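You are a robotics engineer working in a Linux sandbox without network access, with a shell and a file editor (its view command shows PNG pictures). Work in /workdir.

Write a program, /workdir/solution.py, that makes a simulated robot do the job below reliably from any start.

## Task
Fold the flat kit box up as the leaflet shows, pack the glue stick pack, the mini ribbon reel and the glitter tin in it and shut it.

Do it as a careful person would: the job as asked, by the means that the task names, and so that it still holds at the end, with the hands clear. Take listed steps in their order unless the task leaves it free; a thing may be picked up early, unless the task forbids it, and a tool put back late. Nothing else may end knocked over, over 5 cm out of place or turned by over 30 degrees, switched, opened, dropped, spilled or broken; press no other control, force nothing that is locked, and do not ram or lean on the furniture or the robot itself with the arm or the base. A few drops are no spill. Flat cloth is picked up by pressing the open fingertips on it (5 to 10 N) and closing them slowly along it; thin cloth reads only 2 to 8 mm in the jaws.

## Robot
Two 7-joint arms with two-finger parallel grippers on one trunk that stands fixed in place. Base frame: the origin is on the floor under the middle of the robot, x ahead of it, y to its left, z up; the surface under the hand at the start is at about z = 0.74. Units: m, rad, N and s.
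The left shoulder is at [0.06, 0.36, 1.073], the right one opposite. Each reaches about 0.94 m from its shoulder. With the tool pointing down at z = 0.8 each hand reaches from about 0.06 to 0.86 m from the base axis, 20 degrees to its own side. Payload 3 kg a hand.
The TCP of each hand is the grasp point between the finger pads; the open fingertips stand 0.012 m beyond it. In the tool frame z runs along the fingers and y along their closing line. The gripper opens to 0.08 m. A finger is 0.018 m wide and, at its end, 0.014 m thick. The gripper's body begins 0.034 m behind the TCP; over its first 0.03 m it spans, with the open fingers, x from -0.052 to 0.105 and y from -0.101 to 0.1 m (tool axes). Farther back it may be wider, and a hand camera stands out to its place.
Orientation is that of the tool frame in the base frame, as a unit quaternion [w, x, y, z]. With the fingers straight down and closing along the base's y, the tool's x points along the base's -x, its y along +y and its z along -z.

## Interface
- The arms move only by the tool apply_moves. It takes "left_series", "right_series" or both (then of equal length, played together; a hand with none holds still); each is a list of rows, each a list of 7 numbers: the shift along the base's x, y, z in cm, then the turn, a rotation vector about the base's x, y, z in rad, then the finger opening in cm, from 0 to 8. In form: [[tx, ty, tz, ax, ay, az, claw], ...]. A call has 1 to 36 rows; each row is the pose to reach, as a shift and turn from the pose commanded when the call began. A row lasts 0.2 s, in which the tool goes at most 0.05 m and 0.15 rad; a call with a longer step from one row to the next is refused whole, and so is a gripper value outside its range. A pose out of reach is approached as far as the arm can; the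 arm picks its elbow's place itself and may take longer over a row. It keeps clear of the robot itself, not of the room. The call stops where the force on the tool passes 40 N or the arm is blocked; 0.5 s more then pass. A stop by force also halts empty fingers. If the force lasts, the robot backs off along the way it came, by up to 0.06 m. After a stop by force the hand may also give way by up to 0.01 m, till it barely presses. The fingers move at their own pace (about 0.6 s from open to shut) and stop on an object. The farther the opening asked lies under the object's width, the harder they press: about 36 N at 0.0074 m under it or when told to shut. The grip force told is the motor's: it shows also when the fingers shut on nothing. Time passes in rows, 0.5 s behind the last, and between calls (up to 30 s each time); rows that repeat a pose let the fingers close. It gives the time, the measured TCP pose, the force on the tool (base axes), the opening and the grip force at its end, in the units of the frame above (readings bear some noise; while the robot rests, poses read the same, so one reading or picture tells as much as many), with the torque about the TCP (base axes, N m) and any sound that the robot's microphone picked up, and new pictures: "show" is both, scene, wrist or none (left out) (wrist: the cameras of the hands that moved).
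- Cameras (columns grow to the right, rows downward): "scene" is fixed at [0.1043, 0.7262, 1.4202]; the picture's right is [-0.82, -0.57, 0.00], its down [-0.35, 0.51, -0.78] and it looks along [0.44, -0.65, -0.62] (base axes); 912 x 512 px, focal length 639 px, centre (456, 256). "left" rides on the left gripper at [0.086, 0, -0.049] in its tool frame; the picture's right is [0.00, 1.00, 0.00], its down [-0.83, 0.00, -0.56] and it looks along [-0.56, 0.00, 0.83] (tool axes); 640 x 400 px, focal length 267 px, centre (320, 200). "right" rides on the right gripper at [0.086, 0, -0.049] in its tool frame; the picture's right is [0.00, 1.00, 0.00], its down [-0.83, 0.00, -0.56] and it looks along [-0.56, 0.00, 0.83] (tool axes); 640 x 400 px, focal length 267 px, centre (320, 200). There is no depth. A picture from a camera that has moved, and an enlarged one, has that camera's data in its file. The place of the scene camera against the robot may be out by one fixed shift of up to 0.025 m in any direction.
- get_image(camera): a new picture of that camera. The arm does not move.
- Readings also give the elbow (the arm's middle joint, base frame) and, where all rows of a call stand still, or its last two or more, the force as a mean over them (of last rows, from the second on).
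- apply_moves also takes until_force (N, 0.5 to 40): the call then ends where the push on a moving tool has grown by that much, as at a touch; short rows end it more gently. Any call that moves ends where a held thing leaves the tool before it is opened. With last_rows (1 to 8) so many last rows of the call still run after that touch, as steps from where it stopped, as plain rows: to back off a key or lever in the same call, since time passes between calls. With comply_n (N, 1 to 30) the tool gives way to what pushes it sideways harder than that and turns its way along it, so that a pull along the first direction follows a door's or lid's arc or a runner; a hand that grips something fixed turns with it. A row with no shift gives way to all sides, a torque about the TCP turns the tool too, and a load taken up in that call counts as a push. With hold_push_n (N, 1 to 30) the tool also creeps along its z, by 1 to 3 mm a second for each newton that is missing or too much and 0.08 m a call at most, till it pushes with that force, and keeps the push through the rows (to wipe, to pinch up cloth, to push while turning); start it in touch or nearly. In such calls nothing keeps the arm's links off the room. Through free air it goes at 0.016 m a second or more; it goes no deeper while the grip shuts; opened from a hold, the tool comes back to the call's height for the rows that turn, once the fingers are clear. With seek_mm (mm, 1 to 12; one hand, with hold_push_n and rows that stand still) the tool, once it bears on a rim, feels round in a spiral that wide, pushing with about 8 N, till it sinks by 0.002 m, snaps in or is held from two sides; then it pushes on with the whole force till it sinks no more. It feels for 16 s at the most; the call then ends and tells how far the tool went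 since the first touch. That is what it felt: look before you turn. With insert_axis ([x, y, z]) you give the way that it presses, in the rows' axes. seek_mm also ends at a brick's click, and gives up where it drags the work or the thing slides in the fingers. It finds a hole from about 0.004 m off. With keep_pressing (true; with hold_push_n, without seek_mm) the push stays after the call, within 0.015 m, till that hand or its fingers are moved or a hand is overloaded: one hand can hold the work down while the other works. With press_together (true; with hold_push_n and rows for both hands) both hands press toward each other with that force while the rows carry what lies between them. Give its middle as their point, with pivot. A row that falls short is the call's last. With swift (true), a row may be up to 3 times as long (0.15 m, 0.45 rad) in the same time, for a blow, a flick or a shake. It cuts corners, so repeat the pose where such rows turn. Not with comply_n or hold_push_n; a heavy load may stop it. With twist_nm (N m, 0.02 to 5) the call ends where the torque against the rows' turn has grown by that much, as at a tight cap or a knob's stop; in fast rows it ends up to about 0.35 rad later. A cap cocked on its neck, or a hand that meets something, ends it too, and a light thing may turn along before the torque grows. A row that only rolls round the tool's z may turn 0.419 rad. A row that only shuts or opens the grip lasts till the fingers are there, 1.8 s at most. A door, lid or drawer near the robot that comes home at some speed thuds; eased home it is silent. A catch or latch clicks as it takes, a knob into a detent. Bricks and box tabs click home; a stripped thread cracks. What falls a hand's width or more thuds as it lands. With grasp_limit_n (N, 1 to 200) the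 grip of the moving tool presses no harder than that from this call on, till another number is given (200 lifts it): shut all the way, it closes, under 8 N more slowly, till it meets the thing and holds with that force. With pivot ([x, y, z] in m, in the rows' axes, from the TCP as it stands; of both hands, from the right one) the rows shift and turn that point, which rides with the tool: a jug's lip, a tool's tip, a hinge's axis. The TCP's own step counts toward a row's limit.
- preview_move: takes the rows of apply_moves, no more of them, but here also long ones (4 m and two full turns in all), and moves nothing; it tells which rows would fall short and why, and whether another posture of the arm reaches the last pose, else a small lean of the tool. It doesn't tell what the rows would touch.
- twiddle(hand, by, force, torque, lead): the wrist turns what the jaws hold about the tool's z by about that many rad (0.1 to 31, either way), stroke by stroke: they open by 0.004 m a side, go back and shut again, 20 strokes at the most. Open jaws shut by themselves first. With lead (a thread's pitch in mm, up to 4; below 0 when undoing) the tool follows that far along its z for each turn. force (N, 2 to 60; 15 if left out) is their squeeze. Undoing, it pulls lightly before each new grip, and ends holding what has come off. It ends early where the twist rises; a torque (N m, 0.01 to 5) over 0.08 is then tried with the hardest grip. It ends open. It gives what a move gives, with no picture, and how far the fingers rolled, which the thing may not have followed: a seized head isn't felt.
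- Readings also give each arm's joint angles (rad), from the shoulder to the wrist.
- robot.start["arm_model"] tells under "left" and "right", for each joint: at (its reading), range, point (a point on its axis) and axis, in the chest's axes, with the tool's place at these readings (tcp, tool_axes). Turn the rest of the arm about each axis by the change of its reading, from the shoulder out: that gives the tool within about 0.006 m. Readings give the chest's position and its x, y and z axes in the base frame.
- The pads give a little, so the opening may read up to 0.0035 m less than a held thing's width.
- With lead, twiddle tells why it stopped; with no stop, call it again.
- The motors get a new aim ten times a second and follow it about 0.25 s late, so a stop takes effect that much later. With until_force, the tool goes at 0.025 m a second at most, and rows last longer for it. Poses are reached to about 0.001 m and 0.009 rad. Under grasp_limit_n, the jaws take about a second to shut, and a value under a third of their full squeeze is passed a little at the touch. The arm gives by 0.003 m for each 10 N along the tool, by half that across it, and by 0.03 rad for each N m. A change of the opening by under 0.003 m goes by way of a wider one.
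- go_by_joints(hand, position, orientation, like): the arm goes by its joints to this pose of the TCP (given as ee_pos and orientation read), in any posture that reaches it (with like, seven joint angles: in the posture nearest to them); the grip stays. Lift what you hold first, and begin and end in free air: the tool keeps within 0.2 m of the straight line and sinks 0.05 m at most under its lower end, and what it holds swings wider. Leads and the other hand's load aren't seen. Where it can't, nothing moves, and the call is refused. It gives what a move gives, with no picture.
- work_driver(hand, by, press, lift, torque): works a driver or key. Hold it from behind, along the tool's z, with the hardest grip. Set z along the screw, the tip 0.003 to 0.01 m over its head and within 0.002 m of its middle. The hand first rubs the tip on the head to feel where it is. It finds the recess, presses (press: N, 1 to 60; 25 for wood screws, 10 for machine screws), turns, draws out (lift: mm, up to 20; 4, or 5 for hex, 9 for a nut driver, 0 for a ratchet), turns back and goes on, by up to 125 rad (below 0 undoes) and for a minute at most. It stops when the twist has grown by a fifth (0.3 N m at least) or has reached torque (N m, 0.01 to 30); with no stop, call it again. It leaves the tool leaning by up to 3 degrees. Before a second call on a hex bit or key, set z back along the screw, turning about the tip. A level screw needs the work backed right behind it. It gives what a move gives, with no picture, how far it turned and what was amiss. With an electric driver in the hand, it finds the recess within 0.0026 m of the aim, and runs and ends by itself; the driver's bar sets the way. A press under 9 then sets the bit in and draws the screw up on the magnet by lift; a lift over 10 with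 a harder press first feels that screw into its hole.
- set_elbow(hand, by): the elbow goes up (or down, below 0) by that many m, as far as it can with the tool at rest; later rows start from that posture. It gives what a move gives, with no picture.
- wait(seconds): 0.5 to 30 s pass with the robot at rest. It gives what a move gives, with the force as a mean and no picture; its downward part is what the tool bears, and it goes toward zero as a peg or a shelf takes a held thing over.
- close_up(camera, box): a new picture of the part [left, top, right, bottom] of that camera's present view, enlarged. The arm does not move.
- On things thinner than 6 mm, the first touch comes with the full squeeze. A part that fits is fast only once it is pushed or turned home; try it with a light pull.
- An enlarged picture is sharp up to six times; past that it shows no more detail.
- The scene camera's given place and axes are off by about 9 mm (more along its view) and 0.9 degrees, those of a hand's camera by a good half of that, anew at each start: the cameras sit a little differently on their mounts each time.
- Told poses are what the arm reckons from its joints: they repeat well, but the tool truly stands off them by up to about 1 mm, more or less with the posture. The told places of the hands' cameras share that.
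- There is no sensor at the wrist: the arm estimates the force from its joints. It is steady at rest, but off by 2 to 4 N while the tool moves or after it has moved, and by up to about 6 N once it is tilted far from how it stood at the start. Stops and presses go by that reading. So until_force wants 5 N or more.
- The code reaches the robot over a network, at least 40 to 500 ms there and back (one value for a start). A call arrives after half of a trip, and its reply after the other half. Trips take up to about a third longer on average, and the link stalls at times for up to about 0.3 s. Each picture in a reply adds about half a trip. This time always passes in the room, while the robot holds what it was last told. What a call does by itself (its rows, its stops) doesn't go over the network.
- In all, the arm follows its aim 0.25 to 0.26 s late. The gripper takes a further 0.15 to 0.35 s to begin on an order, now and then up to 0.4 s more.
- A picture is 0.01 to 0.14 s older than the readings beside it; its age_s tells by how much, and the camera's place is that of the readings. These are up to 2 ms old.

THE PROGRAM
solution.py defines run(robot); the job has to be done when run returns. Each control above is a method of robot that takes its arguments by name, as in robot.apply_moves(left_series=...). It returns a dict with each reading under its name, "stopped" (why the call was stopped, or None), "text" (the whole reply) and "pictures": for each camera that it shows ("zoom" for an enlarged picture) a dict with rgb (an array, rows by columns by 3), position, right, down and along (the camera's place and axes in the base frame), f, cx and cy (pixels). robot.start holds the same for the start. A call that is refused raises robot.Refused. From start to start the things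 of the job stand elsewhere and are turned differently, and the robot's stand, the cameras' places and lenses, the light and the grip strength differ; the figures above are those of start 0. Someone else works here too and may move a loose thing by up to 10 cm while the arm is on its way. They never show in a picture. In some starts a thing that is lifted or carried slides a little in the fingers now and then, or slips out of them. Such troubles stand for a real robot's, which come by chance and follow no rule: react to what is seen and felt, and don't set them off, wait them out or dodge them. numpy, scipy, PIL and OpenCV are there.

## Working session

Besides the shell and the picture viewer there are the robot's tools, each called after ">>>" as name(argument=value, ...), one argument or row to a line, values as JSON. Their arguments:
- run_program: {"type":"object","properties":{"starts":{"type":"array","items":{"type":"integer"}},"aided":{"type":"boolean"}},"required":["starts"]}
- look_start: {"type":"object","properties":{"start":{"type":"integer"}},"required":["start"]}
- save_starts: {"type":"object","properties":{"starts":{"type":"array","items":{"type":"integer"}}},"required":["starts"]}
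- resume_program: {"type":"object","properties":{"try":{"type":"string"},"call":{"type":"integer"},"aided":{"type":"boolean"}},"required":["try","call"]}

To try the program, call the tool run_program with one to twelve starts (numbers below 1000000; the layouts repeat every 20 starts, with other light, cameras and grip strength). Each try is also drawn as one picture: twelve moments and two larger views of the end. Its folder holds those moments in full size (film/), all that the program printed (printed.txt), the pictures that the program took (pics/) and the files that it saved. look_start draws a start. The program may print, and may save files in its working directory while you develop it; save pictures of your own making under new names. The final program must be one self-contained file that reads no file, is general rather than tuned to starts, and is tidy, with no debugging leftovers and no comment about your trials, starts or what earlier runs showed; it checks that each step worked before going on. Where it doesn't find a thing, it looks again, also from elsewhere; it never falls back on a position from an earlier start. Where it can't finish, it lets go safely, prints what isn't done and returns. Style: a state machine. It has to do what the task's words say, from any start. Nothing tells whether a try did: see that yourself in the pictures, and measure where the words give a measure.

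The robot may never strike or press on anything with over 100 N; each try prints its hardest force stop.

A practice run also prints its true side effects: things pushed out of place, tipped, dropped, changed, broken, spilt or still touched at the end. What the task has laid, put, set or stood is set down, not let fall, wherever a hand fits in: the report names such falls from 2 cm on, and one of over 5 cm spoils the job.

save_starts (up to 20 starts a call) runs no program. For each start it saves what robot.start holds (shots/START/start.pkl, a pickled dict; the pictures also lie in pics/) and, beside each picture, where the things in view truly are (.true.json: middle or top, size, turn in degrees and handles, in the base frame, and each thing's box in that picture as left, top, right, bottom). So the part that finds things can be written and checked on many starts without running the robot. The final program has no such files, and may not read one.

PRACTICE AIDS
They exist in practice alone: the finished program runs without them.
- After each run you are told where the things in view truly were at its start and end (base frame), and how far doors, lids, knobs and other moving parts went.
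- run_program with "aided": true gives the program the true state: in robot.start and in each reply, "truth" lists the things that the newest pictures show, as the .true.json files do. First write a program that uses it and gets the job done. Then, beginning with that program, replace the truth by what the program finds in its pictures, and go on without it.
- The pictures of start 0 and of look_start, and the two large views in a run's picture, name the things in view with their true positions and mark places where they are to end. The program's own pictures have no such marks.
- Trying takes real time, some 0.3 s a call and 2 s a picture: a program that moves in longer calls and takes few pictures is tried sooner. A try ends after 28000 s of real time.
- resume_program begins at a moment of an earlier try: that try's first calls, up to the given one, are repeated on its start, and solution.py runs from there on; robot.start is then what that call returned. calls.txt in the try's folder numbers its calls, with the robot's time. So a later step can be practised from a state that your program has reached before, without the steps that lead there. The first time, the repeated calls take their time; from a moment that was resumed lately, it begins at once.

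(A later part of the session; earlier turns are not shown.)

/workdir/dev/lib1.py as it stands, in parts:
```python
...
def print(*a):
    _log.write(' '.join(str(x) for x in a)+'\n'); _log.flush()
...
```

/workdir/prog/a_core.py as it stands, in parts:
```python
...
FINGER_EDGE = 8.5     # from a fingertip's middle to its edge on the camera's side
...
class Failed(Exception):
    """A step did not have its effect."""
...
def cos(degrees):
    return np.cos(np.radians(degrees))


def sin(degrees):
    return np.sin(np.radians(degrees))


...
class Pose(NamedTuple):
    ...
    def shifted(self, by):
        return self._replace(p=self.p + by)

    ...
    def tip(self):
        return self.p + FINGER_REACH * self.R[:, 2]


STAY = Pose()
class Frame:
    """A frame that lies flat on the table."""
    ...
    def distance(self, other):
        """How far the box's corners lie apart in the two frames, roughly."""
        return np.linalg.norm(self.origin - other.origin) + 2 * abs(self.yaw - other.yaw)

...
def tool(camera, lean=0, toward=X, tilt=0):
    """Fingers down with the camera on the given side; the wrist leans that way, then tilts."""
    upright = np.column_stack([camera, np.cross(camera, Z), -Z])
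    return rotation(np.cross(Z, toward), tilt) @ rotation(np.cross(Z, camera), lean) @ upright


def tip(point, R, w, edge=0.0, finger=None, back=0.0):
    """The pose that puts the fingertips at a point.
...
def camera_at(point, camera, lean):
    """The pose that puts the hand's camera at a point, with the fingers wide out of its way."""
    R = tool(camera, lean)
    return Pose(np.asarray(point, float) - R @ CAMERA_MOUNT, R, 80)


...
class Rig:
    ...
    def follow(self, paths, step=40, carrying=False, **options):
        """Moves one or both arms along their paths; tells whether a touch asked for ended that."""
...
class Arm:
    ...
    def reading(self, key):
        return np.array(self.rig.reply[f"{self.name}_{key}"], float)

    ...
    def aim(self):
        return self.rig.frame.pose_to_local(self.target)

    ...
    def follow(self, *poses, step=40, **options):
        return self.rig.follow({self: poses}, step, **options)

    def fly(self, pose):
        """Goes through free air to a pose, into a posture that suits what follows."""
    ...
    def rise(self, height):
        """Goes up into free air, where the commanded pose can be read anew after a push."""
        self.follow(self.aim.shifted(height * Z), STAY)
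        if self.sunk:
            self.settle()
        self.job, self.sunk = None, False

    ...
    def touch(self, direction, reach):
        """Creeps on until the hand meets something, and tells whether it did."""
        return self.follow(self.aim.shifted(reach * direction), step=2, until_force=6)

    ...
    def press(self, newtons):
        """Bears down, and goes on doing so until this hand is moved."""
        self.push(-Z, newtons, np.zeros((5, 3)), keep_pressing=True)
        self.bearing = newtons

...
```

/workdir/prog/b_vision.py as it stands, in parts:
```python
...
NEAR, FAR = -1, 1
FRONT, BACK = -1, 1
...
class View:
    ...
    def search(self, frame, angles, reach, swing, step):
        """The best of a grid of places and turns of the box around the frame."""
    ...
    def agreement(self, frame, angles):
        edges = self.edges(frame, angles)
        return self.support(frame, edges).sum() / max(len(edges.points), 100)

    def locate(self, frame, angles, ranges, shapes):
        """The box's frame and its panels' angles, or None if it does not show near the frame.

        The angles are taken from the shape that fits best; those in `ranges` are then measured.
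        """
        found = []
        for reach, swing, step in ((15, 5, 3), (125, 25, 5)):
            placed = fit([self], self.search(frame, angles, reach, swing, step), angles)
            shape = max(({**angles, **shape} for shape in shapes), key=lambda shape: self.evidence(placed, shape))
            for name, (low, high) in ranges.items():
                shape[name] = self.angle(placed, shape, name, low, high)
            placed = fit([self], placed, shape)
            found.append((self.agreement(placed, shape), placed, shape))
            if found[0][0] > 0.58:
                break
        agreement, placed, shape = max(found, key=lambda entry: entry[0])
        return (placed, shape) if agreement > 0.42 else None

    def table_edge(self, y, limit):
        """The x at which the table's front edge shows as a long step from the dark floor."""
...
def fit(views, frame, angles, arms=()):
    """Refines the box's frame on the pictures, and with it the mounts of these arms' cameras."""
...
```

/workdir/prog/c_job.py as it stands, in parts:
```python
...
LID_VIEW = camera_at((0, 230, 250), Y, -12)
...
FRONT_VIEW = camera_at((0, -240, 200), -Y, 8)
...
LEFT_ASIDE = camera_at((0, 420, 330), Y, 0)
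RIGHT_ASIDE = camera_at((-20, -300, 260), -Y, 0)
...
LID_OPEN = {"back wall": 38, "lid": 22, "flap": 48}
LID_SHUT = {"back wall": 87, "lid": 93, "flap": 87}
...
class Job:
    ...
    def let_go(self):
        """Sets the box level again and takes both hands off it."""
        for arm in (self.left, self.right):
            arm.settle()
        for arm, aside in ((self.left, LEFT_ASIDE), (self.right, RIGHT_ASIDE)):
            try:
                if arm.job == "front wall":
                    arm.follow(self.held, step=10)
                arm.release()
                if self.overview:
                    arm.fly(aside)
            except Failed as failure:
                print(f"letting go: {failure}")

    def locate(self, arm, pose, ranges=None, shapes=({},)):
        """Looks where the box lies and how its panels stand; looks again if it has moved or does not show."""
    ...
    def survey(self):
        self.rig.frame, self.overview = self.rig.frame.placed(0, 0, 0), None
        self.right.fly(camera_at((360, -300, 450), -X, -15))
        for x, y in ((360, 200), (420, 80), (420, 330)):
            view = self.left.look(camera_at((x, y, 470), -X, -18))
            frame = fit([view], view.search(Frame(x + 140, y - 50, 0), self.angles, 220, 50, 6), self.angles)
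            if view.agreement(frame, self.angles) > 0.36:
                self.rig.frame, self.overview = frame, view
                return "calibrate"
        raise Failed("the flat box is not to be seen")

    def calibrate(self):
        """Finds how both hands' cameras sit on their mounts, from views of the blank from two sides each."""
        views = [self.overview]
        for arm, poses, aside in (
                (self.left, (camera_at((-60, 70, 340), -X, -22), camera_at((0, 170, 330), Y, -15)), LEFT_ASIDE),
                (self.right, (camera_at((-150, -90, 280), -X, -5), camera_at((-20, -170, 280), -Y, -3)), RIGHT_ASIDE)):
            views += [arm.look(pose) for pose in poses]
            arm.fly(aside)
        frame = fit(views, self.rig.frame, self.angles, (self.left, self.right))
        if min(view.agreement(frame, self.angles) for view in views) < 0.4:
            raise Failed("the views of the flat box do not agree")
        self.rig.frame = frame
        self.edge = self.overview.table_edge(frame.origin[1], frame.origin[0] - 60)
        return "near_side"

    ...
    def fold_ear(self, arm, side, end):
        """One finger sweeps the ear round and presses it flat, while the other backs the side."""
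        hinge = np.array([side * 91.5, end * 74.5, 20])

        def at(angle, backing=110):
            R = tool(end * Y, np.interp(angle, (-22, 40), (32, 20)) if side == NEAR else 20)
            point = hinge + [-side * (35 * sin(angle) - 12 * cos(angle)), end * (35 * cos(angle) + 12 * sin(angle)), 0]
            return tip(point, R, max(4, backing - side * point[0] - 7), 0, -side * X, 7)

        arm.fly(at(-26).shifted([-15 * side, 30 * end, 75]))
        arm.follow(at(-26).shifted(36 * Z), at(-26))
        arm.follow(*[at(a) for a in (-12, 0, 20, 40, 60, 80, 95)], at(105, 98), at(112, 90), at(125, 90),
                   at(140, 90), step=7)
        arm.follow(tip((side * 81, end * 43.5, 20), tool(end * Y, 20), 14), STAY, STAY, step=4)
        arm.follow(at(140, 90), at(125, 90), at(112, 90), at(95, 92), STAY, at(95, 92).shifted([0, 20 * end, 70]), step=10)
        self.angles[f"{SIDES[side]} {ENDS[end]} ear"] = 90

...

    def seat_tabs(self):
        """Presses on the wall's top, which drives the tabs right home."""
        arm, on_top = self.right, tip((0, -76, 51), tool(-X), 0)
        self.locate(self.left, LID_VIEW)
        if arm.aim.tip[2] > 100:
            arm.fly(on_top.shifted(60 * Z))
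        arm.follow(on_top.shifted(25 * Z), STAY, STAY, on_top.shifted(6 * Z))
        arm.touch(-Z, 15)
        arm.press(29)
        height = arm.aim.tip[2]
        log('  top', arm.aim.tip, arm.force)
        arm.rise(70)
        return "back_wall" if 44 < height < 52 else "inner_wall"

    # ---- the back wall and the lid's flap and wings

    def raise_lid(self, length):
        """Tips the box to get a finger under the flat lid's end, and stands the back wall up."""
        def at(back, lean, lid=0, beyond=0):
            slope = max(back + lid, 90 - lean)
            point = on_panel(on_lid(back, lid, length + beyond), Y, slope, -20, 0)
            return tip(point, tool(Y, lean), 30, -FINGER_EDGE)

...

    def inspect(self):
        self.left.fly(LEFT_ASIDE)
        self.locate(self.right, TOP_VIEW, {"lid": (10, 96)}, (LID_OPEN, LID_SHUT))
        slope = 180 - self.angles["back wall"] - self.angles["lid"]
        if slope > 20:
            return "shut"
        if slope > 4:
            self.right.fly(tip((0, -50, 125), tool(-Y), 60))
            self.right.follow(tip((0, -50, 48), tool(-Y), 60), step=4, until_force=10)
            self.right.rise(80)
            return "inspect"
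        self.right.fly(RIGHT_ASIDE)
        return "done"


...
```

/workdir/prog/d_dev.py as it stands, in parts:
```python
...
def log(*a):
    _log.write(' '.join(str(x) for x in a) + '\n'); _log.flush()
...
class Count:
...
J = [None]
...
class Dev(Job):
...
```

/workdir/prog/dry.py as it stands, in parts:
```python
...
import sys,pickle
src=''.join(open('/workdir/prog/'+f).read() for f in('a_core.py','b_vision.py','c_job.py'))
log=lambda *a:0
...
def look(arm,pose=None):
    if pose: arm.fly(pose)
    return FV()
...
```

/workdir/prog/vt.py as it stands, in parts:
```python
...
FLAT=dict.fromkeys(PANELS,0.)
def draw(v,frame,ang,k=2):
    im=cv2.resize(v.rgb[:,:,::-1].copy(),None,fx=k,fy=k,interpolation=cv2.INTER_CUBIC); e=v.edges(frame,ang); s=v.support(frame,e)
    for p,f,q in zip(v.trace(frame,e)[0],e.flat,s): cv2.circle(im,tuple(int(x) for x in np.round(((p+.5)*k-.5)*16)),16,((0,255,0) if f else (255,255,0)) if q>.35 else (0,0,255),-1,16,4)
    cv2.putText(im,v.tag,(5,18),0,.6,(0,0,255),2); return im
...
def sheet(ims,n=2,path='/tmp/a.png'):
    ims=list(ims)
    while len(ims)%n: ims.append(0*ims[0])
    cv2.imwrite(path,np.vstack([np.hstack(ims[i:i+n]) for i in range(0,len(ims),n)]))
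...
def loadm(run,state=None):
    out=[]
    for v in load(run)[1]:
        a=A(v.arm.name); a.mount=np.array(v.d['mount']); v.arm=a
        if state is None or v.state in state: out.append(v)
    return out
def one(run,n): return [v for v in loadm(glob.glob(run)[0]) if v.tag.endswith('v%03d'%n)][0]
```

>>> run_program(
  starts=[19,2,7],
  aided=true,
)

```text
start 19: the program ran to its end; ended at 417 s after 222 calls; force stops 1, the hardest at 40 N; side effects: none; picture: runs/087_start19/film.png
truly, at the start (base frame, m): flat kit box middle [0.423, 0.216, 0.741], turned -9.0 degrees; glue stick pack middle [0.457, -0.189, 0.752], turned 43.0 degrees; flat kit box inside top [0.424, 0.218, 0.743], turned -9.0 degrees; mini ribbon reel middle [0.346, -0.086, 0.753], turned 54.0 degrees; glitter tin middle [0.428, -0.115, 0.753], turned 29.0 degrees; box leaflet middle [0.734, 0.27, 0.873], turned -91.0 degrees; flat kit box right back ear middle [0.547, 0.302, 0.741], turned to 0.0 degrees (shut 90.0, open 0.0); flat kit box right side middle [0.531, 0.2, 0.741], turned to 0.0 degrees (shut 90.0, open 0.0); flat kit box back wall middle [0.439, 0.319, 0.741], turned to -0.0 degrees (shut 90.0, open 0.0); flat kit box right lid wing middle [0.553, 0.405, 0.741], turned to 0.0 degrees (shut 90.0, open 0.0); order tray middle [0.409, -0.131, 0.746], turned 39.0 degrees; flat kit box lid middle [0.455, 0.417, 0.741], turned to 0.0 degrees (shut 90.0, open 0.0); flat kit box right front ear middle [0.514, 0.094, 0.741], turned to -0.0 degrees (shut 90.0, open 0.0); flat kit box front wall middle [0.407, 0.113, 0.741], turned to -0.0 degrees (shut 90.0, open 0.0); flat kit box left back ear middle [0.332, 0.336, 0.741], turned to 0.0 degrees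 (shut 90.0, open 0.0); flat kit box left side middle [0.315, 0.233, 0.741], turned to 0.0 degrees (shut 90.0, open 0.0)
truly, at the end (base frame, m): flat kit box middle [0.461, 0.322, 0.741], turned 0.0 degrees; glue stick pack middle [0.457, -0.189, 0.752], turned 43.0 degrees; flat kit box inside top [0.461, 0.324, 0.743], turned 0.0 degrees; mini ribbon reel middle [0.346, -0.086, 0.753], turned 54.0 degrees; glitter tin middle [0.428, -0.115, 0.753], turned 29.0 degrees; flat kit box inner wall middle [0.46, 0.166, 0.742], turned to -0.0 degrees (shut 90.0, open 0.0); flat kit box wall top middle [0.46, 0.192, 0.742], turned to -0.0 degrees (shut 90.0, open 0.0); flat kit box left front ear middle [0.392, 0.234, 0.771], turned to 68.4 degrees (shut 90.0, open 0.0); flat kit box front wall middle [0.46, 0.218, 0.742], turned to 0.1 degrees (shut 90.0, open 0.0); flat kit box right front ear middle [0.526, 0.245, 0.771], turned to 92.6 degrees (shut 90.0, open 0.0); flat kit box lid flap middle [0.463, 0.62, 0.742], turned to 0.0 degrees (shut 90.0, open 0.0); flat kit box left side middle [0.367, 0.323, 0.763], turned to 71.2 degrees (shut 90.0, open 0.0); flat kit box lid middle [0.463, 0.525, 0.741], turned to -0.0 degrees (shut 90.0, open 0.0); flat kit box right side middle [0.554, 0.321, 0.763], turned to 74.4 degrees (shut 90.0, open 0.0); order tray middle [0.409, -0.131, 0.746], turned 39.0 degrees; flat kit box left lid wing middle [0.363, 0.529, 0.742], turned to 0.0 degrees (shut 90.0, open 0.0)
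truly, parts that move: flat kit box right back ear turns from 90 (shut) to 0 (open) degrees: 0 at the start, -16.2 to 166.3 on the way, 90.7 at the end; flat kit box right side turns from 90 (shut) to 0 (open) degrees: 0 at the start, 0 to 142.6 on the way, 74.4 at the end; flat kit box back wall turns from 90 (shut) to 0 (open) degrees: -0 at the start, -0.1 to 0.2 on the way, 0 at the end; flat kit box right lid wing turns from 90 (shut) to 0 (open) degrees: 0 at the start, 0 to 0 on the way, 0 at the end; flat kit box lid turns from 90 (shut) to 0 (open) degrees: 0 at the start, -0.2 to 0.1 on the way, -0 at the end; flat kit box right front ear turns from 90 (shut) to 0 (open) degrees: -0 at the start, -16.3 to 167.8 on the way, 92.6 at the end; flat kit box front wall turns from 90 (shut) to 0 (open) degrees: -0 at the start, -0 to 0.4 on the way, 0.1 at the end; flat kit box left back ear turns from 90 (shut) to 0 (open) degrees: 0 at the start, -19.4 to 168.9 on the way, 92 at the end

start 2: the program ran to its end; ended at 981 s after 519 calls; force stops 0; side effects: none; picture: runs/087_start2/film.png
truly, at the start (base frame, m): flat kit box middle [0.544, 0.27, 0.741], turned 16.0 degrees; glue stick pack middle [0.5, -0.079, 0.752], turned -89.0 degrees; flat kit box inside top [0.543, 0.272, 0.743], turned 16.0 degrees; mini ribbon reel middle [0.651, -0.066, 0.753], turned -78.0 degrees; glitter tin middle [0.574, -0.107, 0.753], turned -103.0 degrees; flat kit box left back ear middle [0.41, 0.338, 0.741], turned to 0.0 degrees (shut 90.0, open 0.0); order tray middle [0.575, -0.082, 0.746], turned -93.0 degrees; flat kit box left side middle [0.439, 0.239, 0.741], turned to 0.0 degrees (shut 90.0, open 0.0); flat kit box back wall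 middle [0.514, 0.37, 0.741], turned to -0.0 degrees (shut 90.0, open 0.0); flat kit box left lid wing middle [0.39, 0.439, 0.741], turned to 0.0 degrees (shut 90.0, open 0.0); flat kit box lid middle [0.486, 0.465, 0.741], turned to 0.0 degrees (shut 90.0, open 0.0); purple t-shirt middle [0.832, -0.155, 0.776], its own corners (two of the hem, then the upper outer ends) [[0.832, -0.075, 0.742], [0.843, -0.148, 0.742], [0.74, -0.202, 0.741], [0.915, -0.1, 0.741]], the middle of its top edge [0.819, -0.237, 0.745], 19% lying open; flat kit box left front ear middle [0.47, 0.137, 0.741], turned to -0.0 degrees (shut 90.0, open 0.0); flat kit box right back ear middle [0.619, 0.4, 0.741], turned to 0.0 degrees (shut 90.0, open 0.0); flat kit box front wall middle [0.573, 0.17, 0.741], turned to -0.0 degrees (shut 90.0, open 0.0); flat kit box right side middle [0.649, 0.301, 0.741], turned to 0.0 degrees (shut 90.0, open 0.0)
truly, at the end (base frame, m): flat kit box wall top middle [0.448, 0.179, 0.787], turned to 82.7 degrees (shut 90.0, open 0.0); flat kit box lid middle [0.447, 0.265, 0.786], turned to 93.0 degrees (shut 90.0, open 0.0); flat kit box lid flap middle [0.448, 0.188, 0.768], turned to 86.5 degrees (shut 90.0, open 0.0); flat kit box inner wall middle [0.448, 0.183, 0.765], turned to 96.3 degrees (shut 90.0, open 0.0); flat kit box front wall middle [0.448, 0.176, 0.764], turned to 89.4 degrees (shut 90.0, open 0.0); flat kit box right lid wing middle [0.53, 0.262, 0.769], turned to 88.3 degrees (shut 90.0, open 0.0); flat kit box left lid wing middle [0.365, 0.262, 0.769], turned to 88.1 degrees (shut 90.0, open 0.0); flat kit box right side middle [0.534, 0.258, 0.764], turned to 89.2 degrees (shut 90.0, open 0.0); flat kit box left side middle [0.361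, 0.258, 0.764], turned to 89.2 degrees (shut 90.0, open 0.0); flat kit box back wall middle [0.447, 0.341, 0.764], turned to 87.2 degrees (shut 90.0, open 0.0); order tray middle [0.575, -0.082, 0.746], turned -93.0 degrees; box leaflet middle [0.816, 0.27, 0.873], turned -89.0 degrees
truly, parts that move: flat kit box left back ear turns from 90 (shut) to 0 (open) degrees: 0 at the start, -23 to 166.4 on the way, 89.4 at the end; flat kit box left side turns from 90 (shut) to 0 (open) degrees: 0 at the start, 0 to 145.3 on the way, 89.2 at the end; flat kit box back wall turns from 90 (shut) to 0 (open) degrees: -0 at the start, -1.7 to 90.6 on the way, 87.2 at the end; flat kit box left lid wing turns from 90 (shut) to 0 (open) degrees: 0 at the start, 0 to 172 on the way, 88.1 at the end; flat kit box lid turns from 90 (shut) to 0 (open) degrees: 0 at the start, -1.7 to 93 on the way, 93 at the end; flat kit box left front ear turns from 90 (shut) to 0 (open) degrees: -0 at the start, -23.1 to 167.2 on the way, 89.6 at the end; flat kit box right back ear turns from 90 (shut) to 0 (open) degrees: 0 at the start, -16.3 to 165.7 on the way, 89.4 at the end; flat kit box front wall turns from 90 (shut) to 0 (open) degrees: -0 at the start, -0.1 to 90.7 on the way, 89.4 at the end

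start 7: the program ran to its end; ended at 509 s after 243 calls; force stops 3, the hardest at 40 N; side effects: none; picture: runs/087_start7/film.png
truly, at the start (base frame, m): flat kit box middle [0.587, 0.119, 0.741], turned 1.0 degrees; glue stick pack middle [0.469, -0.152, 0.752], turned -166.0 degrees; flat kit box inside top [0.587, 0.121, 0.743], turned 1.0 degrees; mini ribbon reel middle [0.516, -0.296, 0.753], turned -155.0 degrees; glitter tin middle [0.458, -0.23, 0.753], turned -180.0 degrees; flat kit box left side middle [0.478, 0.117, 0.741], turned to 0.0 degrees (shut 90.0, open 0.0); flat kit box left front ear middle [0.48, 0.01, 0.741], turned to -0.0 degrees (shut 90.0, open 0.0); order tray middle [0.482, -0.226, 0.746], turned -170.0 degrees; flat kit box front wall middle [0.589, 0.015, 0.741], turned to -0.0 degrees (shut 90.0, open 0.0); flat kit box wall top middle [0.59, -0.011, 0.741], turned to -0.0 degrees (shut 90.0, open 0.0); flat kit box left back ear middle [0.476, 0.22, 0.741], turned to 0.0 degrees (shut 90.0, open 0.0); flat kit box inner wall middle [0.59, -0.037, 0.741], turned to -0.0 degrees (shut 90.0, open 0.0); flat kit box back wall middle [0.585, 0.223, 0.741], turned to -0.0 degrees (shut 90.0, open 0.0); flat kit box right side middle [0.696, 0.121, 0.741], turned to 0.0 degrees (shut 90.0, open 0.0); flat kit box right front ear middle [0.698, 0.014, 0.741], turned to -0.0 degrees (shut 90.0, open 0.0); flat kit box left lid wing middle [0.484, 0.323, 0.741], turned to 0.0 degrees (shut 90.0, open 0.0)
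truly, at the end (base frame, m): flat kit box middle [0.469, 0.345, 0.741], turned 2.0 degrees; glue stick pack middle [0.469, -0.152, 0.752], turned -166.0 degrees; flat kit box inside top [0.469, 0.346, 0.743], turned 2.0 degrees; flat kit box inner wall middle [0.474, 0.189, 0.742], turned to -0.0 degrees (shut 90.0, open 0.0); flat kit box wall top middle [0.473, 0.215, 0.742], turned to -0.0 degrees (shut 90.0, open 0.0); flat kit box left front ear middle [0.407, 0.259, 0.771], turned to 78.9 degrees (shut 90.0, open 0.0); flat kit box front wall middle [0.472, 0.241, 0.742], turned to 0.1 degrees (shut 90.0, open 0.0); flat kit box right front ear middle [0.536, 0.268, 0.77], turned to 89.2 degrees (shut 90.0, open 0.0); flat kit box lid flap middle [0.46, 0.642, 0.742], turned to 0.0 degrees (shut 90.0, open 0.0); flat kit box left side middle [0.377, 0.342, 0.763], turned to 74.8 degrees (shut 90.0, open 0.0); flat kit box lid middle [0.463, 0.548, 0.741], turned to -0.0 degrees (shut 90.0, open 0.0); flat kit box right side middle [0.561, 0.348, 0.763], turned to 75.5 degrees (shut 90.0, open 0.0); flat kit box left lid wing middle [0.363, 0.548, 0.742], turned to 0.0 degrees (shut 90.0, open 0.0); flat kit box right lid wing middle [0.562, 0.554, 0.742], turned to 0.0 degrees (shut 90.0, open 0.0); flat kit box back wall middle [0.466, 0.449, 0.741], turned to 0.0 degrees (shut 90.0, open 0.0); flat kit box left back ear middle [0.399, 0.421, 0.77], turned to 90.6 degrees (shut 90.0, open 0.0)
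truly, parts that move: flat kit box left side turns from 90 (shut) to 0 (open) degrees: 0 at the start, 0 to 144.5 on the way, 74.8 at the end; flat kit box left front ear turns from 90 (shut) to 0 (open) degrees: -0 at the start, -21 to 132.8 on the way, 78.9 at the end; flat kit box front wall turns from 90 (shut) to 0 (open) degrees: -0 at the start, -0 to 0.3 on the way, 0.1 at the end; flat kit box wall top turns from 90 (shut) to 0 (open) degrees: -0 at the start, -0 to -0 on the way, -0 at the end; flat kit box left back ear turns from 90 (shut) to 0 (open) degrees: 0 at the start, -20.9 to 166.7 on the way, 90.6 at the end; flat kit box inner wall turns from 90 (shut) to 0 (open) degrees: -0 at the start, -0 to -0 on the way, -0 at the end; flat kit box back wall turns from 90 (shut) to 0 (open) degrees: -0 at the start, -0 to 0.2 on the way, 0 at the end; flat kit box right side turns from 90 (shut) to 0 (open) degrees: 0 at the start, 0 to 143.1 on the way, 75.5 at the end
```

```bash
cd /workdir; dev/L 3 130
```

```text
=== /workdir/runs/087_start2/
 #survey 0: #calibrate 3: #near_side 13: pry [0.7 -0.8 -0.5] [-117.3 -35.5 27. ]; pry [-7.1 -1.6 1.5] [-117.3 -34.2 27.7]; + 38; loc 41 moved [8. 1.] 1.0 L=21/20; #far_side 48: + 53; + 61; pry [2.2 1.3 3. ] [116.6 24.8 27.7]; pry [11. 5.5 3.2] [120.9 26.6 29.5]; + 79; loc 81 moved [-5. 3.] 1.6 R=20/18; + 87; #back_ears 93: + 101; loc 103 rb=-4/-8; + 109; + 121; loc 123 L=90/88; + 132; loc 134 L=75/74; + 140; #front_ears 147: + 154; + 162; + 171; #front_wall 174: + 188; loc 191 ERR [-0.5 3. ] 0.4; #inner_wall 195: #lock_tabs 211: stop 215 row 3 (right): slip; stop 219 row 2 (right): slip; palm [3.2 -72.8 5.2] [-0.8 1.3 20.6] 14.3; stop 224 row 2 (right): slip; 229 click, click; palm [2.2 -76.8 4.2] [-4.6 -8. 28.3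] 10.5; #seat_tabs 232: top [-0. -74.7 47.7] [-6.3 -9.9 28.9]; #back_wall 240: #flap 257: #wings 264: + 280; loc 283 ERR [0.9 3.3] -0.3; + 296; loc 299 ERR [0.6 2.4] -0.8; #open_lid 299: #pack 307: find 315 mini MISSED; + 328; + 344; + 360; #crease_lid 363: #shut 375: tuck [4.1 7.6 1.8] [1. -5.3 1.7]; tuck [2.8 9.7 5.1] [0.2 -6.5 -1.4]; tuck [2.3 3.4 4.3]; #inspect 388: loc 392 agree 0.59 ERR [-5.2 2.8] 0.8 rw=88/102; + 396; loc 400 moved [6. -2.] -0.8 rw=88/102; + 404; loc 408 ERR [5.8 0.4] 0.1 Lid=93/86 rw=88/102; + 412; loc 416 rw=88/102; + 420; loc 424 rw=88/102; + 428; loc 432 ERR [3.2 0.4] 0.4 rw=88/102; + 436; loc 440 rw=88/102; + 444; loc 448 moved [-6. -0.] 0.2 ERR [-5.6 0.1] 0.3 rw=88/102; + 452; loc 456 rw=88/102; + 460; loc 464 ERR [5.6 0.6] 0.1 rw=88/102; + 468; loc 472 moved [-8. -0.] 0.1 rw=88/102; + 476; loc 480 moved [8. -0.] 0.1 ERR [5.8 0.1] 0.3 Lid=93/86 rw=88/102; + 484; loc 488 rw=88/102; + 492; loc 496 moved [-6. -0.] 0.3 ERR [-5.7 0.4] 0.3 rw=88/102; + 500; loc 504 moved [7. 1.] -0.6 rw=88/102; + 508; loc 512 ERR [3.4 0.4] 0.2 rw=88/102;
!GAVE UP inspect END inspect [-3.7 -0.3 1. ] L=89 R=89 rf=90 F=89 T=83 I=96 B=87 Lid=93 lw=88 rw=88 fl=86 w79.4/59.8;
=== /workdir/runs/087_start7/
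 #survey 0:
!FAILED 7 the flat box is not to be seen at [587. 119. 1.] w80.0/80.0; #survey 16: #calibrate 19: #near_side 29: stop 45 row 2 (left): the force on the tool passed its limit at 40 N (the read; stop 48 row 4 (left): the force on the tool passed its limit at 40 N (the read; pry [-0.1 1.4 0.6] [-109.9 -34.3 27.4]; pry [-9.5 -1. 3.2] [-114.8 -33.8 27.7]; + 60; loc 63 moved [13. 2.] 1.3 L=18/20; #far_side 70: + 75; loc 77 agree 0.54; + 83; loc 85 agree 0.56 L=82/80; pry [-0. 0.2 -1. ] [105.4 24.6 28.9]; pry [9.8 3.5 3.7] [123. 26.4 31.1]; + 103; loc 105 moved [-2. 5.] 1.6 agree 0.54 R=22/16; + 111; #back_ears 117: + 125; + 133; + 142; #front_ears 149: + 156; loc 158 L=76/82; + 164; loc 167 L=76/82; short 171 right hand out of reach, approached as far as the arm can: row 15 (row 15: the arm would meet the other arm; short by;
!FAILED 171 a move was cut short (out of reach) at [1.2 1.2 1. ] L=75 R=76 rf=90 rb=90 w79.6/42.2; #front_ears 184: loc 186 moved [11. 24.] 0.2 L=73/74 lf=51/50; + 193; short 199 right hand out of reach, approached as far as the arm can: row 16 (row 16: the arm would meet the other arm; short by; short 200 right hand out of reach, approached as far as the arm can: row 1 (row 1: the arm would meet the other arm; short by 0; short 201 right hand out of reach, approached as far as the arm can: row 1 (row 1: the arm would meet the other arm; short by 0;
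!FAILED 201 a move was cut short (out of reach) at [1. 1.5 1. ] L=83 R=76 lf=116 lb=91 w79.4/17.5; #front_ears 214: loc 216 moved [6. 15.] -0.7 lf=66/66; + 221; short 227 right hand out of reach, approached as far as the arm can: row 20 (row 20: the arm would meet the other arm; short by;
!FAILED 227 a move was cut short (out of reach) at [0.2 1.8 1. ] L=88 R=76 lf=133 lb=91 w79.6/25.3;
!GAVE UP front_ears END front_ears [0.6 10.8 1. ] L=75 R=76 lf=79 lb=91 w79.6/80.0;
=== /workdir/runs/087_start19/
 #survey 0: #calibrate 7: #near_side 17: pry [1.3 -0.9 2.4] [-118.5 -34.7 28.7]; pry [-7.7 -1.1 1.6] [-116.1 -34.8 29.6]; + 42; loc 45 moved [5. 2.] 1.1 L=24/22; #far_side 52: + 57; + 65; loc 67 L=81/80; pry [-0.4 -0.4 0.8] [112.2 24.4 28.8]; pry [8.9 2.5 3.8] [118.7 26.3 30.9]; + 83; loc 85 moved [-5. 3.] 1.8 R=22/22; + 91; #back_ears 97: loc 99 moved [3. -3.] 0.8; + 105; + 113; + 122; #front_ears 129: + 136; stop 141 row 3 (right): the force on the tool passed its limit at 40 N (the rea;
!FAILED 143 a move was cut short (stopped in row 3 (right hand): the force on the tool passed its limit at 40 N (the readings are f at [-0.9 -1. 1. ] L=75 R=74 lf=-7 rf=-5 rb=91 w79.9/4.6; #front_ears 156: + 163; + 171; short 178 right hand out of reach, approached as far as the arm can: row 16 (row 16: the arm would meet the other arm; short by; short 179 right hand out of reach, approached as far as the arm can: row 1 (row 1: the arm would meet the other arm; short by 0; short 180 right hand out of reach, approached as far as the arm can: row 1 (row 1: the arm would meet the other arm; short by 0;
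!FAILED 180 a move was cut short (out of reach) at [-0.7 -0.6 1. ] L=85 R=75 lf=121 lb=92 w79.8/17.8; #front_ears 193: loc 195 moved [4. 15.] -0.8 lf=68/68; + 200; short 206 right hand out of reach, approached as far as the arm can: row 16 (row 16: the arm would meet the other arm; short by;
!FAILED 206 a move was cut short (out of reach) at [-0.9 -1. 1. ] L=72 R=74 lf=104 lb=92 w80.0/36.7;
!GAVE UP front_ears END front_ears [-1.7 10. 1. ] L=71 R=74 lf=68 w79.9/79.6;
```

```bash
cd /workdir; cat > prog/x3.py <<'E'

def run(robot):
    j = J[0] = Dev(Count(robot)); rig = j.rig; L, R = j.left, j.right
    log(robot.start['chest position'], robot.start['chest axes'])
    def scan(tag):
        rows = [[0, 0.4 * k, 0, 0, 0, 0, R.target.w / 10] for k in range(1, 37)]
        t = robot.preview_move(right_series=rows)['text']
        m = re.search(r'row (\d+)', t)
        return f"{tag}:{-120 + 4 * int(m[1]) if m and 'short' in t else 'free'}"
    for x in (450, 428):
        rig.frame = Frame(x, 290, 0, 840)
        for lx, ly, lw, cam in ((0, 36, 80, Y), (0, 50, 80, Y), (20, 36, 60, Y), (0, 36, 40, Y)):
            R.fly(RIGHT_ASIDE); L.fly(tip((lx, ly, 3), tool(cam, 4), lw, FINGER_EDGE)); o = []
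            for rx, lean in ((-81, 20), (-81, 28), (81, 20)):
                R.fly(tip((rx, -120, 20), tool(-Y, lean), 30)); o.append(scan(f'{rx},{lean}'))
                if lx == 0 and ly == 36 and lw == 80 and lean == 20: log('   ', L.reading('joint angles') * 57.3, R.reading('joint angles') * 57.3, L.reading('elbow') * 1000, R.reading('elbow') * 1000)
            log(x, lx, ly, lw, *o)
E
X=x3.py prog/mk -
```

```text
(no output)
```

>>> run_program(
  starts=[7],
)

```text
start 7: the program crashed; ended at 1 s after 1 calls; force stops 0; side effects: none; picture: runs/088_start7/film.png
truly, at the start (base frame, m): flat kit box middle [0.587, 0.119, 0.741], turned 1.0 degrees; glue stick pack middle [0.469, -0.152, 0.752], turned -166.0 degrees; flat kit box inside top [0.587, 0.121, 0.743], turned 1.0 degrees; mini ribbon reel middle [0.516, -0.296, 0.753], turned -155.0 degrees; glitter tin middle [0.458, -0.23, 0.753], turned -180.0 degrees; flat kit box left side middle [0.478, 0.117, 0.741], turned to 0.0 degrees (shut 90.0, open 0.0); flat kit box left front ear middle [0.48, 0.01, 0.741], turned to -0.0 degrees (shut 90.0, open 0.0); order tray middle [0.482, -0.226, 0.746], turned -170.0 degrees; flat kit box front wall middle [0.589, 0.015, 0.741], turned to -0.0 degrees (shut 90.0, open 0.0); flat kit box wall top middle [0.59, -0.011, 0.741], turned to -0.0 degrees (shut 90.0, open 0.0); flat kit box left back ear middle [0.476, 0.22, 0.741], turned to 0.0 degrees (shut 90.0, open 0.0); flat kit box inner wall middle [0.59, -0.037, 0.741], turned to -0.0 degrees (shut 90.0, open 0.0); flat kit box back wall middle [0.585, 0.223, 0.741], turned to -0.0 degrees (shut 90.0, open 0.0); flat kit box right side middle [0.696, 0.121, 0.741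], turned to 0.0 degrees (shut 90.0, open 0.0); flat kit box right front ear middle [0.698, 0.014, 0.741], turned to -0.0 degrees (shut 90.0, open 0.0); flat kit box left lid wing middle [0.484, 0.323, 0.741], turned to 0.0 degrees (shut 90.0, open 0.0)
truly, at the end (base frame, m): flat kit box middle [0.587, 0.119, 0.741], turned 1.0 degrees; glue stick pack middle [0.469, -0.152, 0.752], turned -166.0 degrees; flat kit box inside top [0.587, 0.121, 0.743], turned 1.0 degrees; mini ribbon reel middle [0.516, -0.296, 0.753], turned -155.0 degrees; glitter tin middle [0.458, -0.23, 0.753], turned -180.0 degrees; flat kit box left side middle [0.478, 0.117, 0.741], turned to 0.0 degrees (shut 90.0, open 0.0); flat kit box left front ear middle [0.48, 0.01, 0.741], turned to -0.0 degrees (shut 90.0, open 0.0); order tray middle [0.482, -0.226, 0.746], turned -170.0 degrees; flat kit box front wall middle [0.589, 0.015, 0.741], turned to -0.0 degrees (shut 90.0, open 0.0); flat kit box wall top middle [0.59, -0.011, 0.741], turned to -0.0 degrees (shut 90.0, open 0.0); flat kit box left back ear middle [0.476, 0.22, 0.741], turned to 0.0 degrees (shut 90.0, open 0.0); flat kit box inner wall middle [0.59, -0.037, 0.741], turned to -0.0 degrees (shut 90.0, open 0.0); flat kit box back wall middle [0.585, 0.223, 0.741], turned to -0.0 degrees (shut 90.0, open 0.0); flat kit box right side middle [0.696, 0.121, 0.741], turned to 0.0 degrees (shut 90.0, open 0.0); flat kit box right front ear middle [0.698, 0.014, 0.741], turned to -0.0 degrees (shut 90.0, open 0.0); flat kit box left lid wing middle [0.484, 0.323, 0.741], turned to 0.0 degrees (shut 90.0, open 0.0)
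truly, parts that move: flat kit box left side turns from 90 (shut) to 0 (open) degrees: 0 at the start, 0 to 0 on the way, 0 at the end; flat kit box left front ear turns from 90 (shut) to 0 (open) degrees: -0 at the start, -0 to -0 on the way, -0 at the end; flat kit box front wall turns from 90 (shut) to 0 (open) degrees: -0 at the start, -0 to -0 on the way, -0 at the end; flat kit box wall top turns from 90 (shut) to 0 (open) degrees: -0 at the start, -0 to -0 on the way, -0 at the end; flat kit box left back ear turns from 90 (shut) to 0 (open) degrees: 0 at the start, 0 to 0 on the way, 0 at the end; flat kit box inner wall turns from 90 (shut) to 0 (open) degrees: -0 at the start, -0 to -0 on the way, -0 at the end; flat kit box back wall turns from 90 (shut) to 0 (open) degrees: -0 at the start, -0 to -0 on the way, -0 at the end; flat kit box right side turns from 90 (shut) to 0 (open) degrees: 0 at the start, 0 to 0 on the way, 0 at the end
Traceback (most recent call last):
  File "solution.py", line 194, in call
    self.reply = {**self.reply, **getattr(self.robot, control)(**arguments)}
                                  ~~~~~~~~~~~~~~~~~~~~~~~~~~~~^^^^^^^^^^^^^
  File "solution.py", line 1471, in f
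    CALL[0] += 1; r = v(*a, **k)
                      ~^^^^^^^^^
Refused: it found no way there; nothing moved

During handling of the above exception, another exception occurred:

Traceback (most recent call last):
  File "solution.py", line 1560, in run
    R.fly(RIGHT_ASIDE); L.fly(tip((lx, ly, 3), tool(cam, 4), lw, FINGER_EDGE)); o = []
    ~~~~~^^^^^^^^^^^^^
  File "solution.py", line 307, in fly
    self.rig.call("go_by_joints", hand=self.name, position=(goal.p / 1000).tolist(),
    ~~~~~~~~~~~~~^^^^^^^^^^^^^^^^^^^^^^^^^^^^^^^^^^^^^^^^^^^^^^^^^^^^^^^^^^^^^^^^^^^
  File "solution.py", line 196, in call
    raise Failed(f"the robot refused a move ({refusal})")
<run_path>.Failed: the robot refused a move (it found no way there; nothing moved)
```

```bash
cd /workdir; cat runs/088_start7/log.txt; cat > /tmp/t10.py <<'E'
exec(open('/workdir/prog/vt.py').read())
for r in sorted(glob.glob('runs/08[67]*')):
    o=[]
    for v in loadm(r,('survey',)):
        x,y=v.told_place[:2]
        f=fit([v],v.search(Frame(x+140,y-50,0),FLAT,220,50,6),FLAT)
        o.append('%.2f(e%.0f)'%(v.agreement(f,FLAT),f.distance(v.tf) if v.tf else -1))
    print(r[5:],*o,end=' | ')
E
python3 /tmp/t10.py
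```

```text
[0.0001, -0.0001, 1.0729] [[1.0, 0.0004, 0.0], [-0.0004, 1.0, 0.0], [0.0, 0.0, 1.0]]
086_start0 0.48(e12) | 086_start11 0.38(e7) | 086_start12 0.55(e2) | 086_start13 0.51(e4) | 086_start14 0.70(e3) | 086_start3 0.53(e4) | 086_start4 0.42(e3) | 086_start5 0.52(e9) | 086_start8 0.58(e8) | 086_start9 0.45(e6) | 087_start19 0.35(e18) 0.31(e26) 0.42(e8) | 087_start2 0.59(e2) | 087_start7 0.34(e10) 0.33(e14) 0.25(e8) 0.39(e9) | 
```

```bash
cd /workdir; sed -i 's/        rig.frame = Frame(x, 290, 0, 840)/        rig.frame = Frame(x, 290, 0, 840); L.fly(LEFT_ASIDE)/' prog/x3.py; X=x3.py prog/mk -
```

```text
(no output)
```

>>> run_program(
  starts=[7],
  aided=true,
)

```text
start 7: the program ran to its end; ended at 148 s after 86 calls; force stops 0; side effects: none; picture: runs/089_start7/film.png
truly, at the start (base frame, m): flat kit box middle [0.587, 0.119, 0.741], turned 1.0 degrees; glue stick pack middle [0.469, -0.152, 0.752], turned -166.0 degrees; flat kit box inside top [0.587, 0.121, 0.743], turned 1.0 degrees; mini ribbon reel middle [0.516, -0.296, 0.753], turned -155.0 degrees; glitter tin middle [0.458, -0.23, 0.753], turned -180.0 degrees; flat kit box left side middle [0.478, 0.117, 0.741], turned to 0.0 degrees (shut 90.0, open 0.0); flat kit box left front ear middle [0.48, 0.01, 0.741], turned to -0.0 degrees (shut 90.0, open 0.0); order tray middle [0.482, -0.226, 0.746], turned -170.0 degrees; flat kit box front wall middle [0.589, 0.015, 0.741], turned to -0.0 degrees (shut 90.0, open 0.0); flat kit box wall top middle [0.59, -0.011, 0.741], turned to -0.0 degrees (shut 90.0, open 0.0); flat kit box left back ear middle [0.476, 0.22, 0.741], turned to 0.0 degrees (shut 90.0, open 0.0); flat kit box inner wall middle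 [0.59, -0.037, 0.741], turned to -0.0 degrees (shut 90.0, open 0.0); flat kit box back wall middle [0.585, 0.223, 0.741], turned to -0.0 degrees (shut 90.0, open 0.0); flat kit box right side middle [0.696, 0.121, 0.741], turned to 0.0 degrees (shut 90.0, open 0.0); flat kit box right front ear middle [0.698, 0.014, 0.741], turned to -0.0 degrees (shut 90.0, open 0.0); flat kit box left lid wing middle [0.484, 0.323, 0.741], turned to 0.0 degrees (shut 90.0, open 0.0)
truly, at the end (base frame, m): flat kit box middle [0.587, 0.119, 0.741], turned 1.0 degrees; glue stick pack middle [0.469, -0.152, 0.752], turned -166.0 degrees; flat kit box inside top [0.587, 0.121, 0.743], turned 1.0 degrees; mini ribbon reel middle [0.516, -0.296, 0.753], turned -155.0 degrees; glitter tin middle [0.458, -0.23, 0.753], turned -180.0 degrees; flat kit box left lid wing middle [0.484, 0.323, 0.741], turned to 0.0 degrees (shut 90.0, open 0.0); flat kit box left side middle [0.478, 0.117, 0.741], turned to 0.0 degrees (shut 90.0, open 0.0); flat kit box left back ear middle [0.476, 0.22, 0.741], turned to 0.0 degrees (shut 90.0, open 0.0); flat kit box back wall middle [0.585, 0.223, 0.741], turned to -0.0 degrees (shut 90.0, open 0.0); flat kit box lid middle [0.583, 0.322, 0.741], turned to 0.0 degrees (shut 90.0, open 0.0); flat kit box left front ear middle [0.48, 0.01, 0.741], turned to -0.0 degrees (shut 90.0, open 0.0); flat kit box lid flap middle [0.581, 0.417, 0.741], turned to 0.0 degrees (shut 90.0, open 0.0); flat kit box front wall middle [0.589, 0.015, 0.741], turned to -0.0 degrees (shut 90.0, open 0.0); flat kit box right side middle [0.696, 0.121, 0.741], turned to 0.0 degrees (shut 90.0, open 0.0); flat kit box right back ear middle [0.694, 0.225, 0.741], turned to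 0.0 degrees (shut 90.0, open 0.0); flat kit box wall top middle [0.59, -0.011, 0.741], turned to -0.0 degrees (shut 90.0, open 0.0)
truly, parts that move: flat kit box left side turns from 90 (shut) to 0 (open) degrees: 0 at the start, 0 to 0 on the way, 0 at the end; flat kit box left front ear turns from 90 (shut) to 0 (open) degrees: -0 at the start, -0 to -0 on the way, -0 at the end; flat kit box front wall turns from 90 (shut) to 0 (open) degrees: -0 at the start, -0 to -0 on the way, -0 at the end; flat kit box wall top turns from 90 (shut) to 0 (open) degrees: -0 at the start, -0 to -0 on the way, -0 at the end; flat kit box left back ear turns from 90 (shut) to 0 (open) degrees: 0 at the start, 0 to 0 on the way, 0 at the end; flat kit box inner wall turns from 90 (shut) to 0 (open) degrees: -0 at the start, -0 to -0 on the way, -0 at the end; flat kit box back wall turns from 90 (shut) to 0 (open) degrees: -0 at the start, -0 to -0 on the way, -0 at the end; flat kit box right side turns from 90 (shut) to 0 (open) degrees: 0 at the start, 0 to 0 on the way, 0 at the end
```

```bash
cd /workdir; cat runs/089_start7/log.txt
```

```text
[0.0001, -0.0001, 1.0729] [[1.0, 0.0004, 0.0], [-0.0004, 1.0, 0.0], [0.0, 0.0, 1.0]]
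    [  1.7   0.4   4.5 157.8  10.6  21.7 -93.7] [ 34.4  25.   24.3 126.5   5.5  13.8 -39.9] [ 143.9  350.8 1388. ] [ 207.1 -218.1 1328. ]
    [  1.7   0.4   4.5 157.8  10.6  21.7 -93.7] [ 31.2  37.4  17.2 102.2   8.6  28.  -53.4] [ 143.9  350.8 1388. ] [ 265. -207. 1276.]
450 0 36 80 -81,20:-72 -81,28:-44 81,20:16
450 0 50 80 -81,20:-60 -81,28:-32 81,20:20
450 20 36 60 -81,20:-44 -81,28:-16 81,20:free
450 0 36 40 -81,20:-72 -81,28:-44 81,20:16
    [ 76.   -7.9 -74.4 161.5 -10.1  21.1 -78.7] [ 35.4  23.8  24.8 128.8   4.1  12.4 -37.2] [ 132.   400.2 1389.2] [ 199.9 -218.1 1331.9]
    [ 76.   -7.9 -74.4 161.5 -10.   21.1 -78.7] [ 31.7  35.3  17.8 106.1   8.9  25.9 -52.6] [ 132.   400.2 1389.2] [ 256.8 -208.9 1284.9]
428 0 36 80 -81,20:-44 -81,28:-16 81,20:free
428 0 50 80 -81,20:-32 -81,28:-4 81,20:free
428 20 36 60 -81,20:-68 -81,28:-40 81,20:12
428 0 36 40 -81,20:-44 -81,28:-16 81,20:free
```

```bash
cd /workdir; cat > /tmp/sub.py <<'E'
def sub(p,pairs):
    p='/workdir/prog/'+p; s=open(p).read()
    for a,b in pairs:
        assert a in s,a
        s=s.replace(a,b)
    open(p,'w').write(s)
def cut(p,a,b,new):
    p='/workdir/prog/'+p; s=open(p).read(); i=s.index(a); j=s.index(b,i); open(p,'w').write(s[:i]+new+s[j:])
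E
python3 - <<'E'
exec(open('/tmp/sub.py').read())
sub('c_job.py',[
('''        hinge = np.array([side * 91.5, end * 74.5, 20])

        def at(angle, backing=110):
            R = tool(end * Y, np.interp(angle, (-22, 40), (32, 20)) if side == NEAR else 20)
            point = hinge + [-side * (35 * sin(angle) - 12 * cos(angle)), end * (35 * cos(angle) + 12 * sin(angle)), 0]
''','''        hinge = np.array([side * 91.5, end * 74.5, 20])
        lean = 30 if (side, end) == (NEAR, FRONT) else 20   # keeps the wrists apart

        def at(angle, backing=110):
            outside = np.interp(angle, (-22, 40), (12, 0))   # keeps the hand off the robot and the leaflet
            R = tool(end * Y, max(lean, 20 + outside)) if side == NEAR else tool(end * Y, lean, -X, outside)
            point = hinge + [-side * (35 * sin(angle) - 12 * cos(angle)), end * (35 * cos(angle) + 12 * sin(angle)), 0]
            point += (side == FAR) * 0.3 * outside * X
'''),
("tool(end * Y, 20), 14), STAY","tool(end * Y, lean), 14), STAY"),
('''        for arm, aside in ((self.left, LEFT_ASIDE), (self.right, RIGHT_ASIDE)):
            try:''','''        hands = [(self.left, LEFT_ASIDE), (self.right, RIGHT_ASIDE)]
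        for arm, aside in hands[::-1] if self.left.job else hands:
            try:'''),
('"""Sets the box level again and takes both hands off it."""','"""Sets the box level again and takes both hands off it, the one that holds it last."""'),
])
cut('c_job.py','        for x, y in ((360, 200), (420, 80)','    def calibrate','''        found = []
        for x, y in ((360, 200), (420, 80), (420, 330)):
            view = self.left.look(camera_at((x, y, 470), -X, -18))
            frame = fit([view], view.search(Frame(x + 140, y - 50, 0), self.angles, 220, 50, 6), self.angles)
            found.append((view.agreement(frame, self.angles), frame, view))
            if found[-1][0] > 0.36:
                break
        agreement, frame, view = max(found, key=lambda entry: entry[0])
        if agreement < 0.2:
            raise Failed("the flat box is not to be seen")
        self.rig.frame, self.overview = frame, view
        return "calibrate"

''')
cut('c_job.py','    def seat_tabs','    # ---- the back wall and','''    def press_wall_top(self):
        """Presses on the doubled wall, which drives its tabs right home; tells whether it stands as high as it should."""
        arm, on_top = self.right, tip((0, -76, 51), tool(-X), 0)
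        if arm.aim.tip[2] > 100:
            arm.fly(on_top.shifted(60 * Z))
        arm.follow(on_top.shifted(25 * Z), STAY, STAY, on_top.shifted(6 * Z))
        arm.touch(-Z, 15)
        arm.press(29)
        height = arm.aim.tip[2]
        log('  top', arm.aim.tip, arm.force)
        arm.rise(70)
        return 44 < height < 52

    def seat_tabs(self):
        self.locate(self.left, LID_VIEW)
        return "back_wall" if self.press_wall_top() else "inner_wall"

''')
cut('c_job.py','    def inspect','def run(robot)','''    def lid_slope(self):
        self.locate(self.right, FRONT_VIEW, {"lid": (10, 96)}, (LID_OPEN, LID_SHUT))
        log('  slope', 180 - self.angles["back wall"] - self.angles["lid"])
        return 180 - self.angles["back wall"] - self.angles["lid"]

    def inspect(self):
        """Presses the lid's front edge and the wall before it level, and looks whether the lid stays down."""
        self.left.fly(LEFT_ASIDE)
        if self.lid_slope() > 20:
            return "shut"
        if not self.press_wall_top() or self.lid_slope() > 6:
            raise Failed("the lid stands ajar")
        return "done"


''')
E
cat > /tmp/t11.py <<'E'
exec(open('/workdir/prog/vt.py').read())
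v=one('runs/087_start2',315); im=v.rgb[:,:,::-1].copy(); v2=one('runs/087_start2',392)
print(v.told_place,v.T['mini ribbon reel']['centre'])
sheet([im,draw(v2,v2.tf,v2.ta,1)])
E
python3 /tmp/t11.py; python3 prog/dry.py done 4 0 1 9 2>&1 | tail -8
```

```text
[ 470.3 -218.1 1082.6] [0.651, -0.066, 0.753]
4 (465, 21, 2) done 35 back_ears/l:e1,m0.08@4,el2.41 wings/l:e0,m0.11@4,el2.30 wings/r:e0,m0.05@7,el0.93
0 (576, 163, -14) done 35 wings/l:e0,m0.12@4,el2.29 wings/r:e0,m0.05@7,el0.93
1 (463, 198, -1) done 35 wings/l:e0,m0.11@4,el2.30 wings/r:e0,m0.05@7,el0.93
9 (578, 288, 3) done 35 wings/r:e0,m0.05@7,el0.85
```

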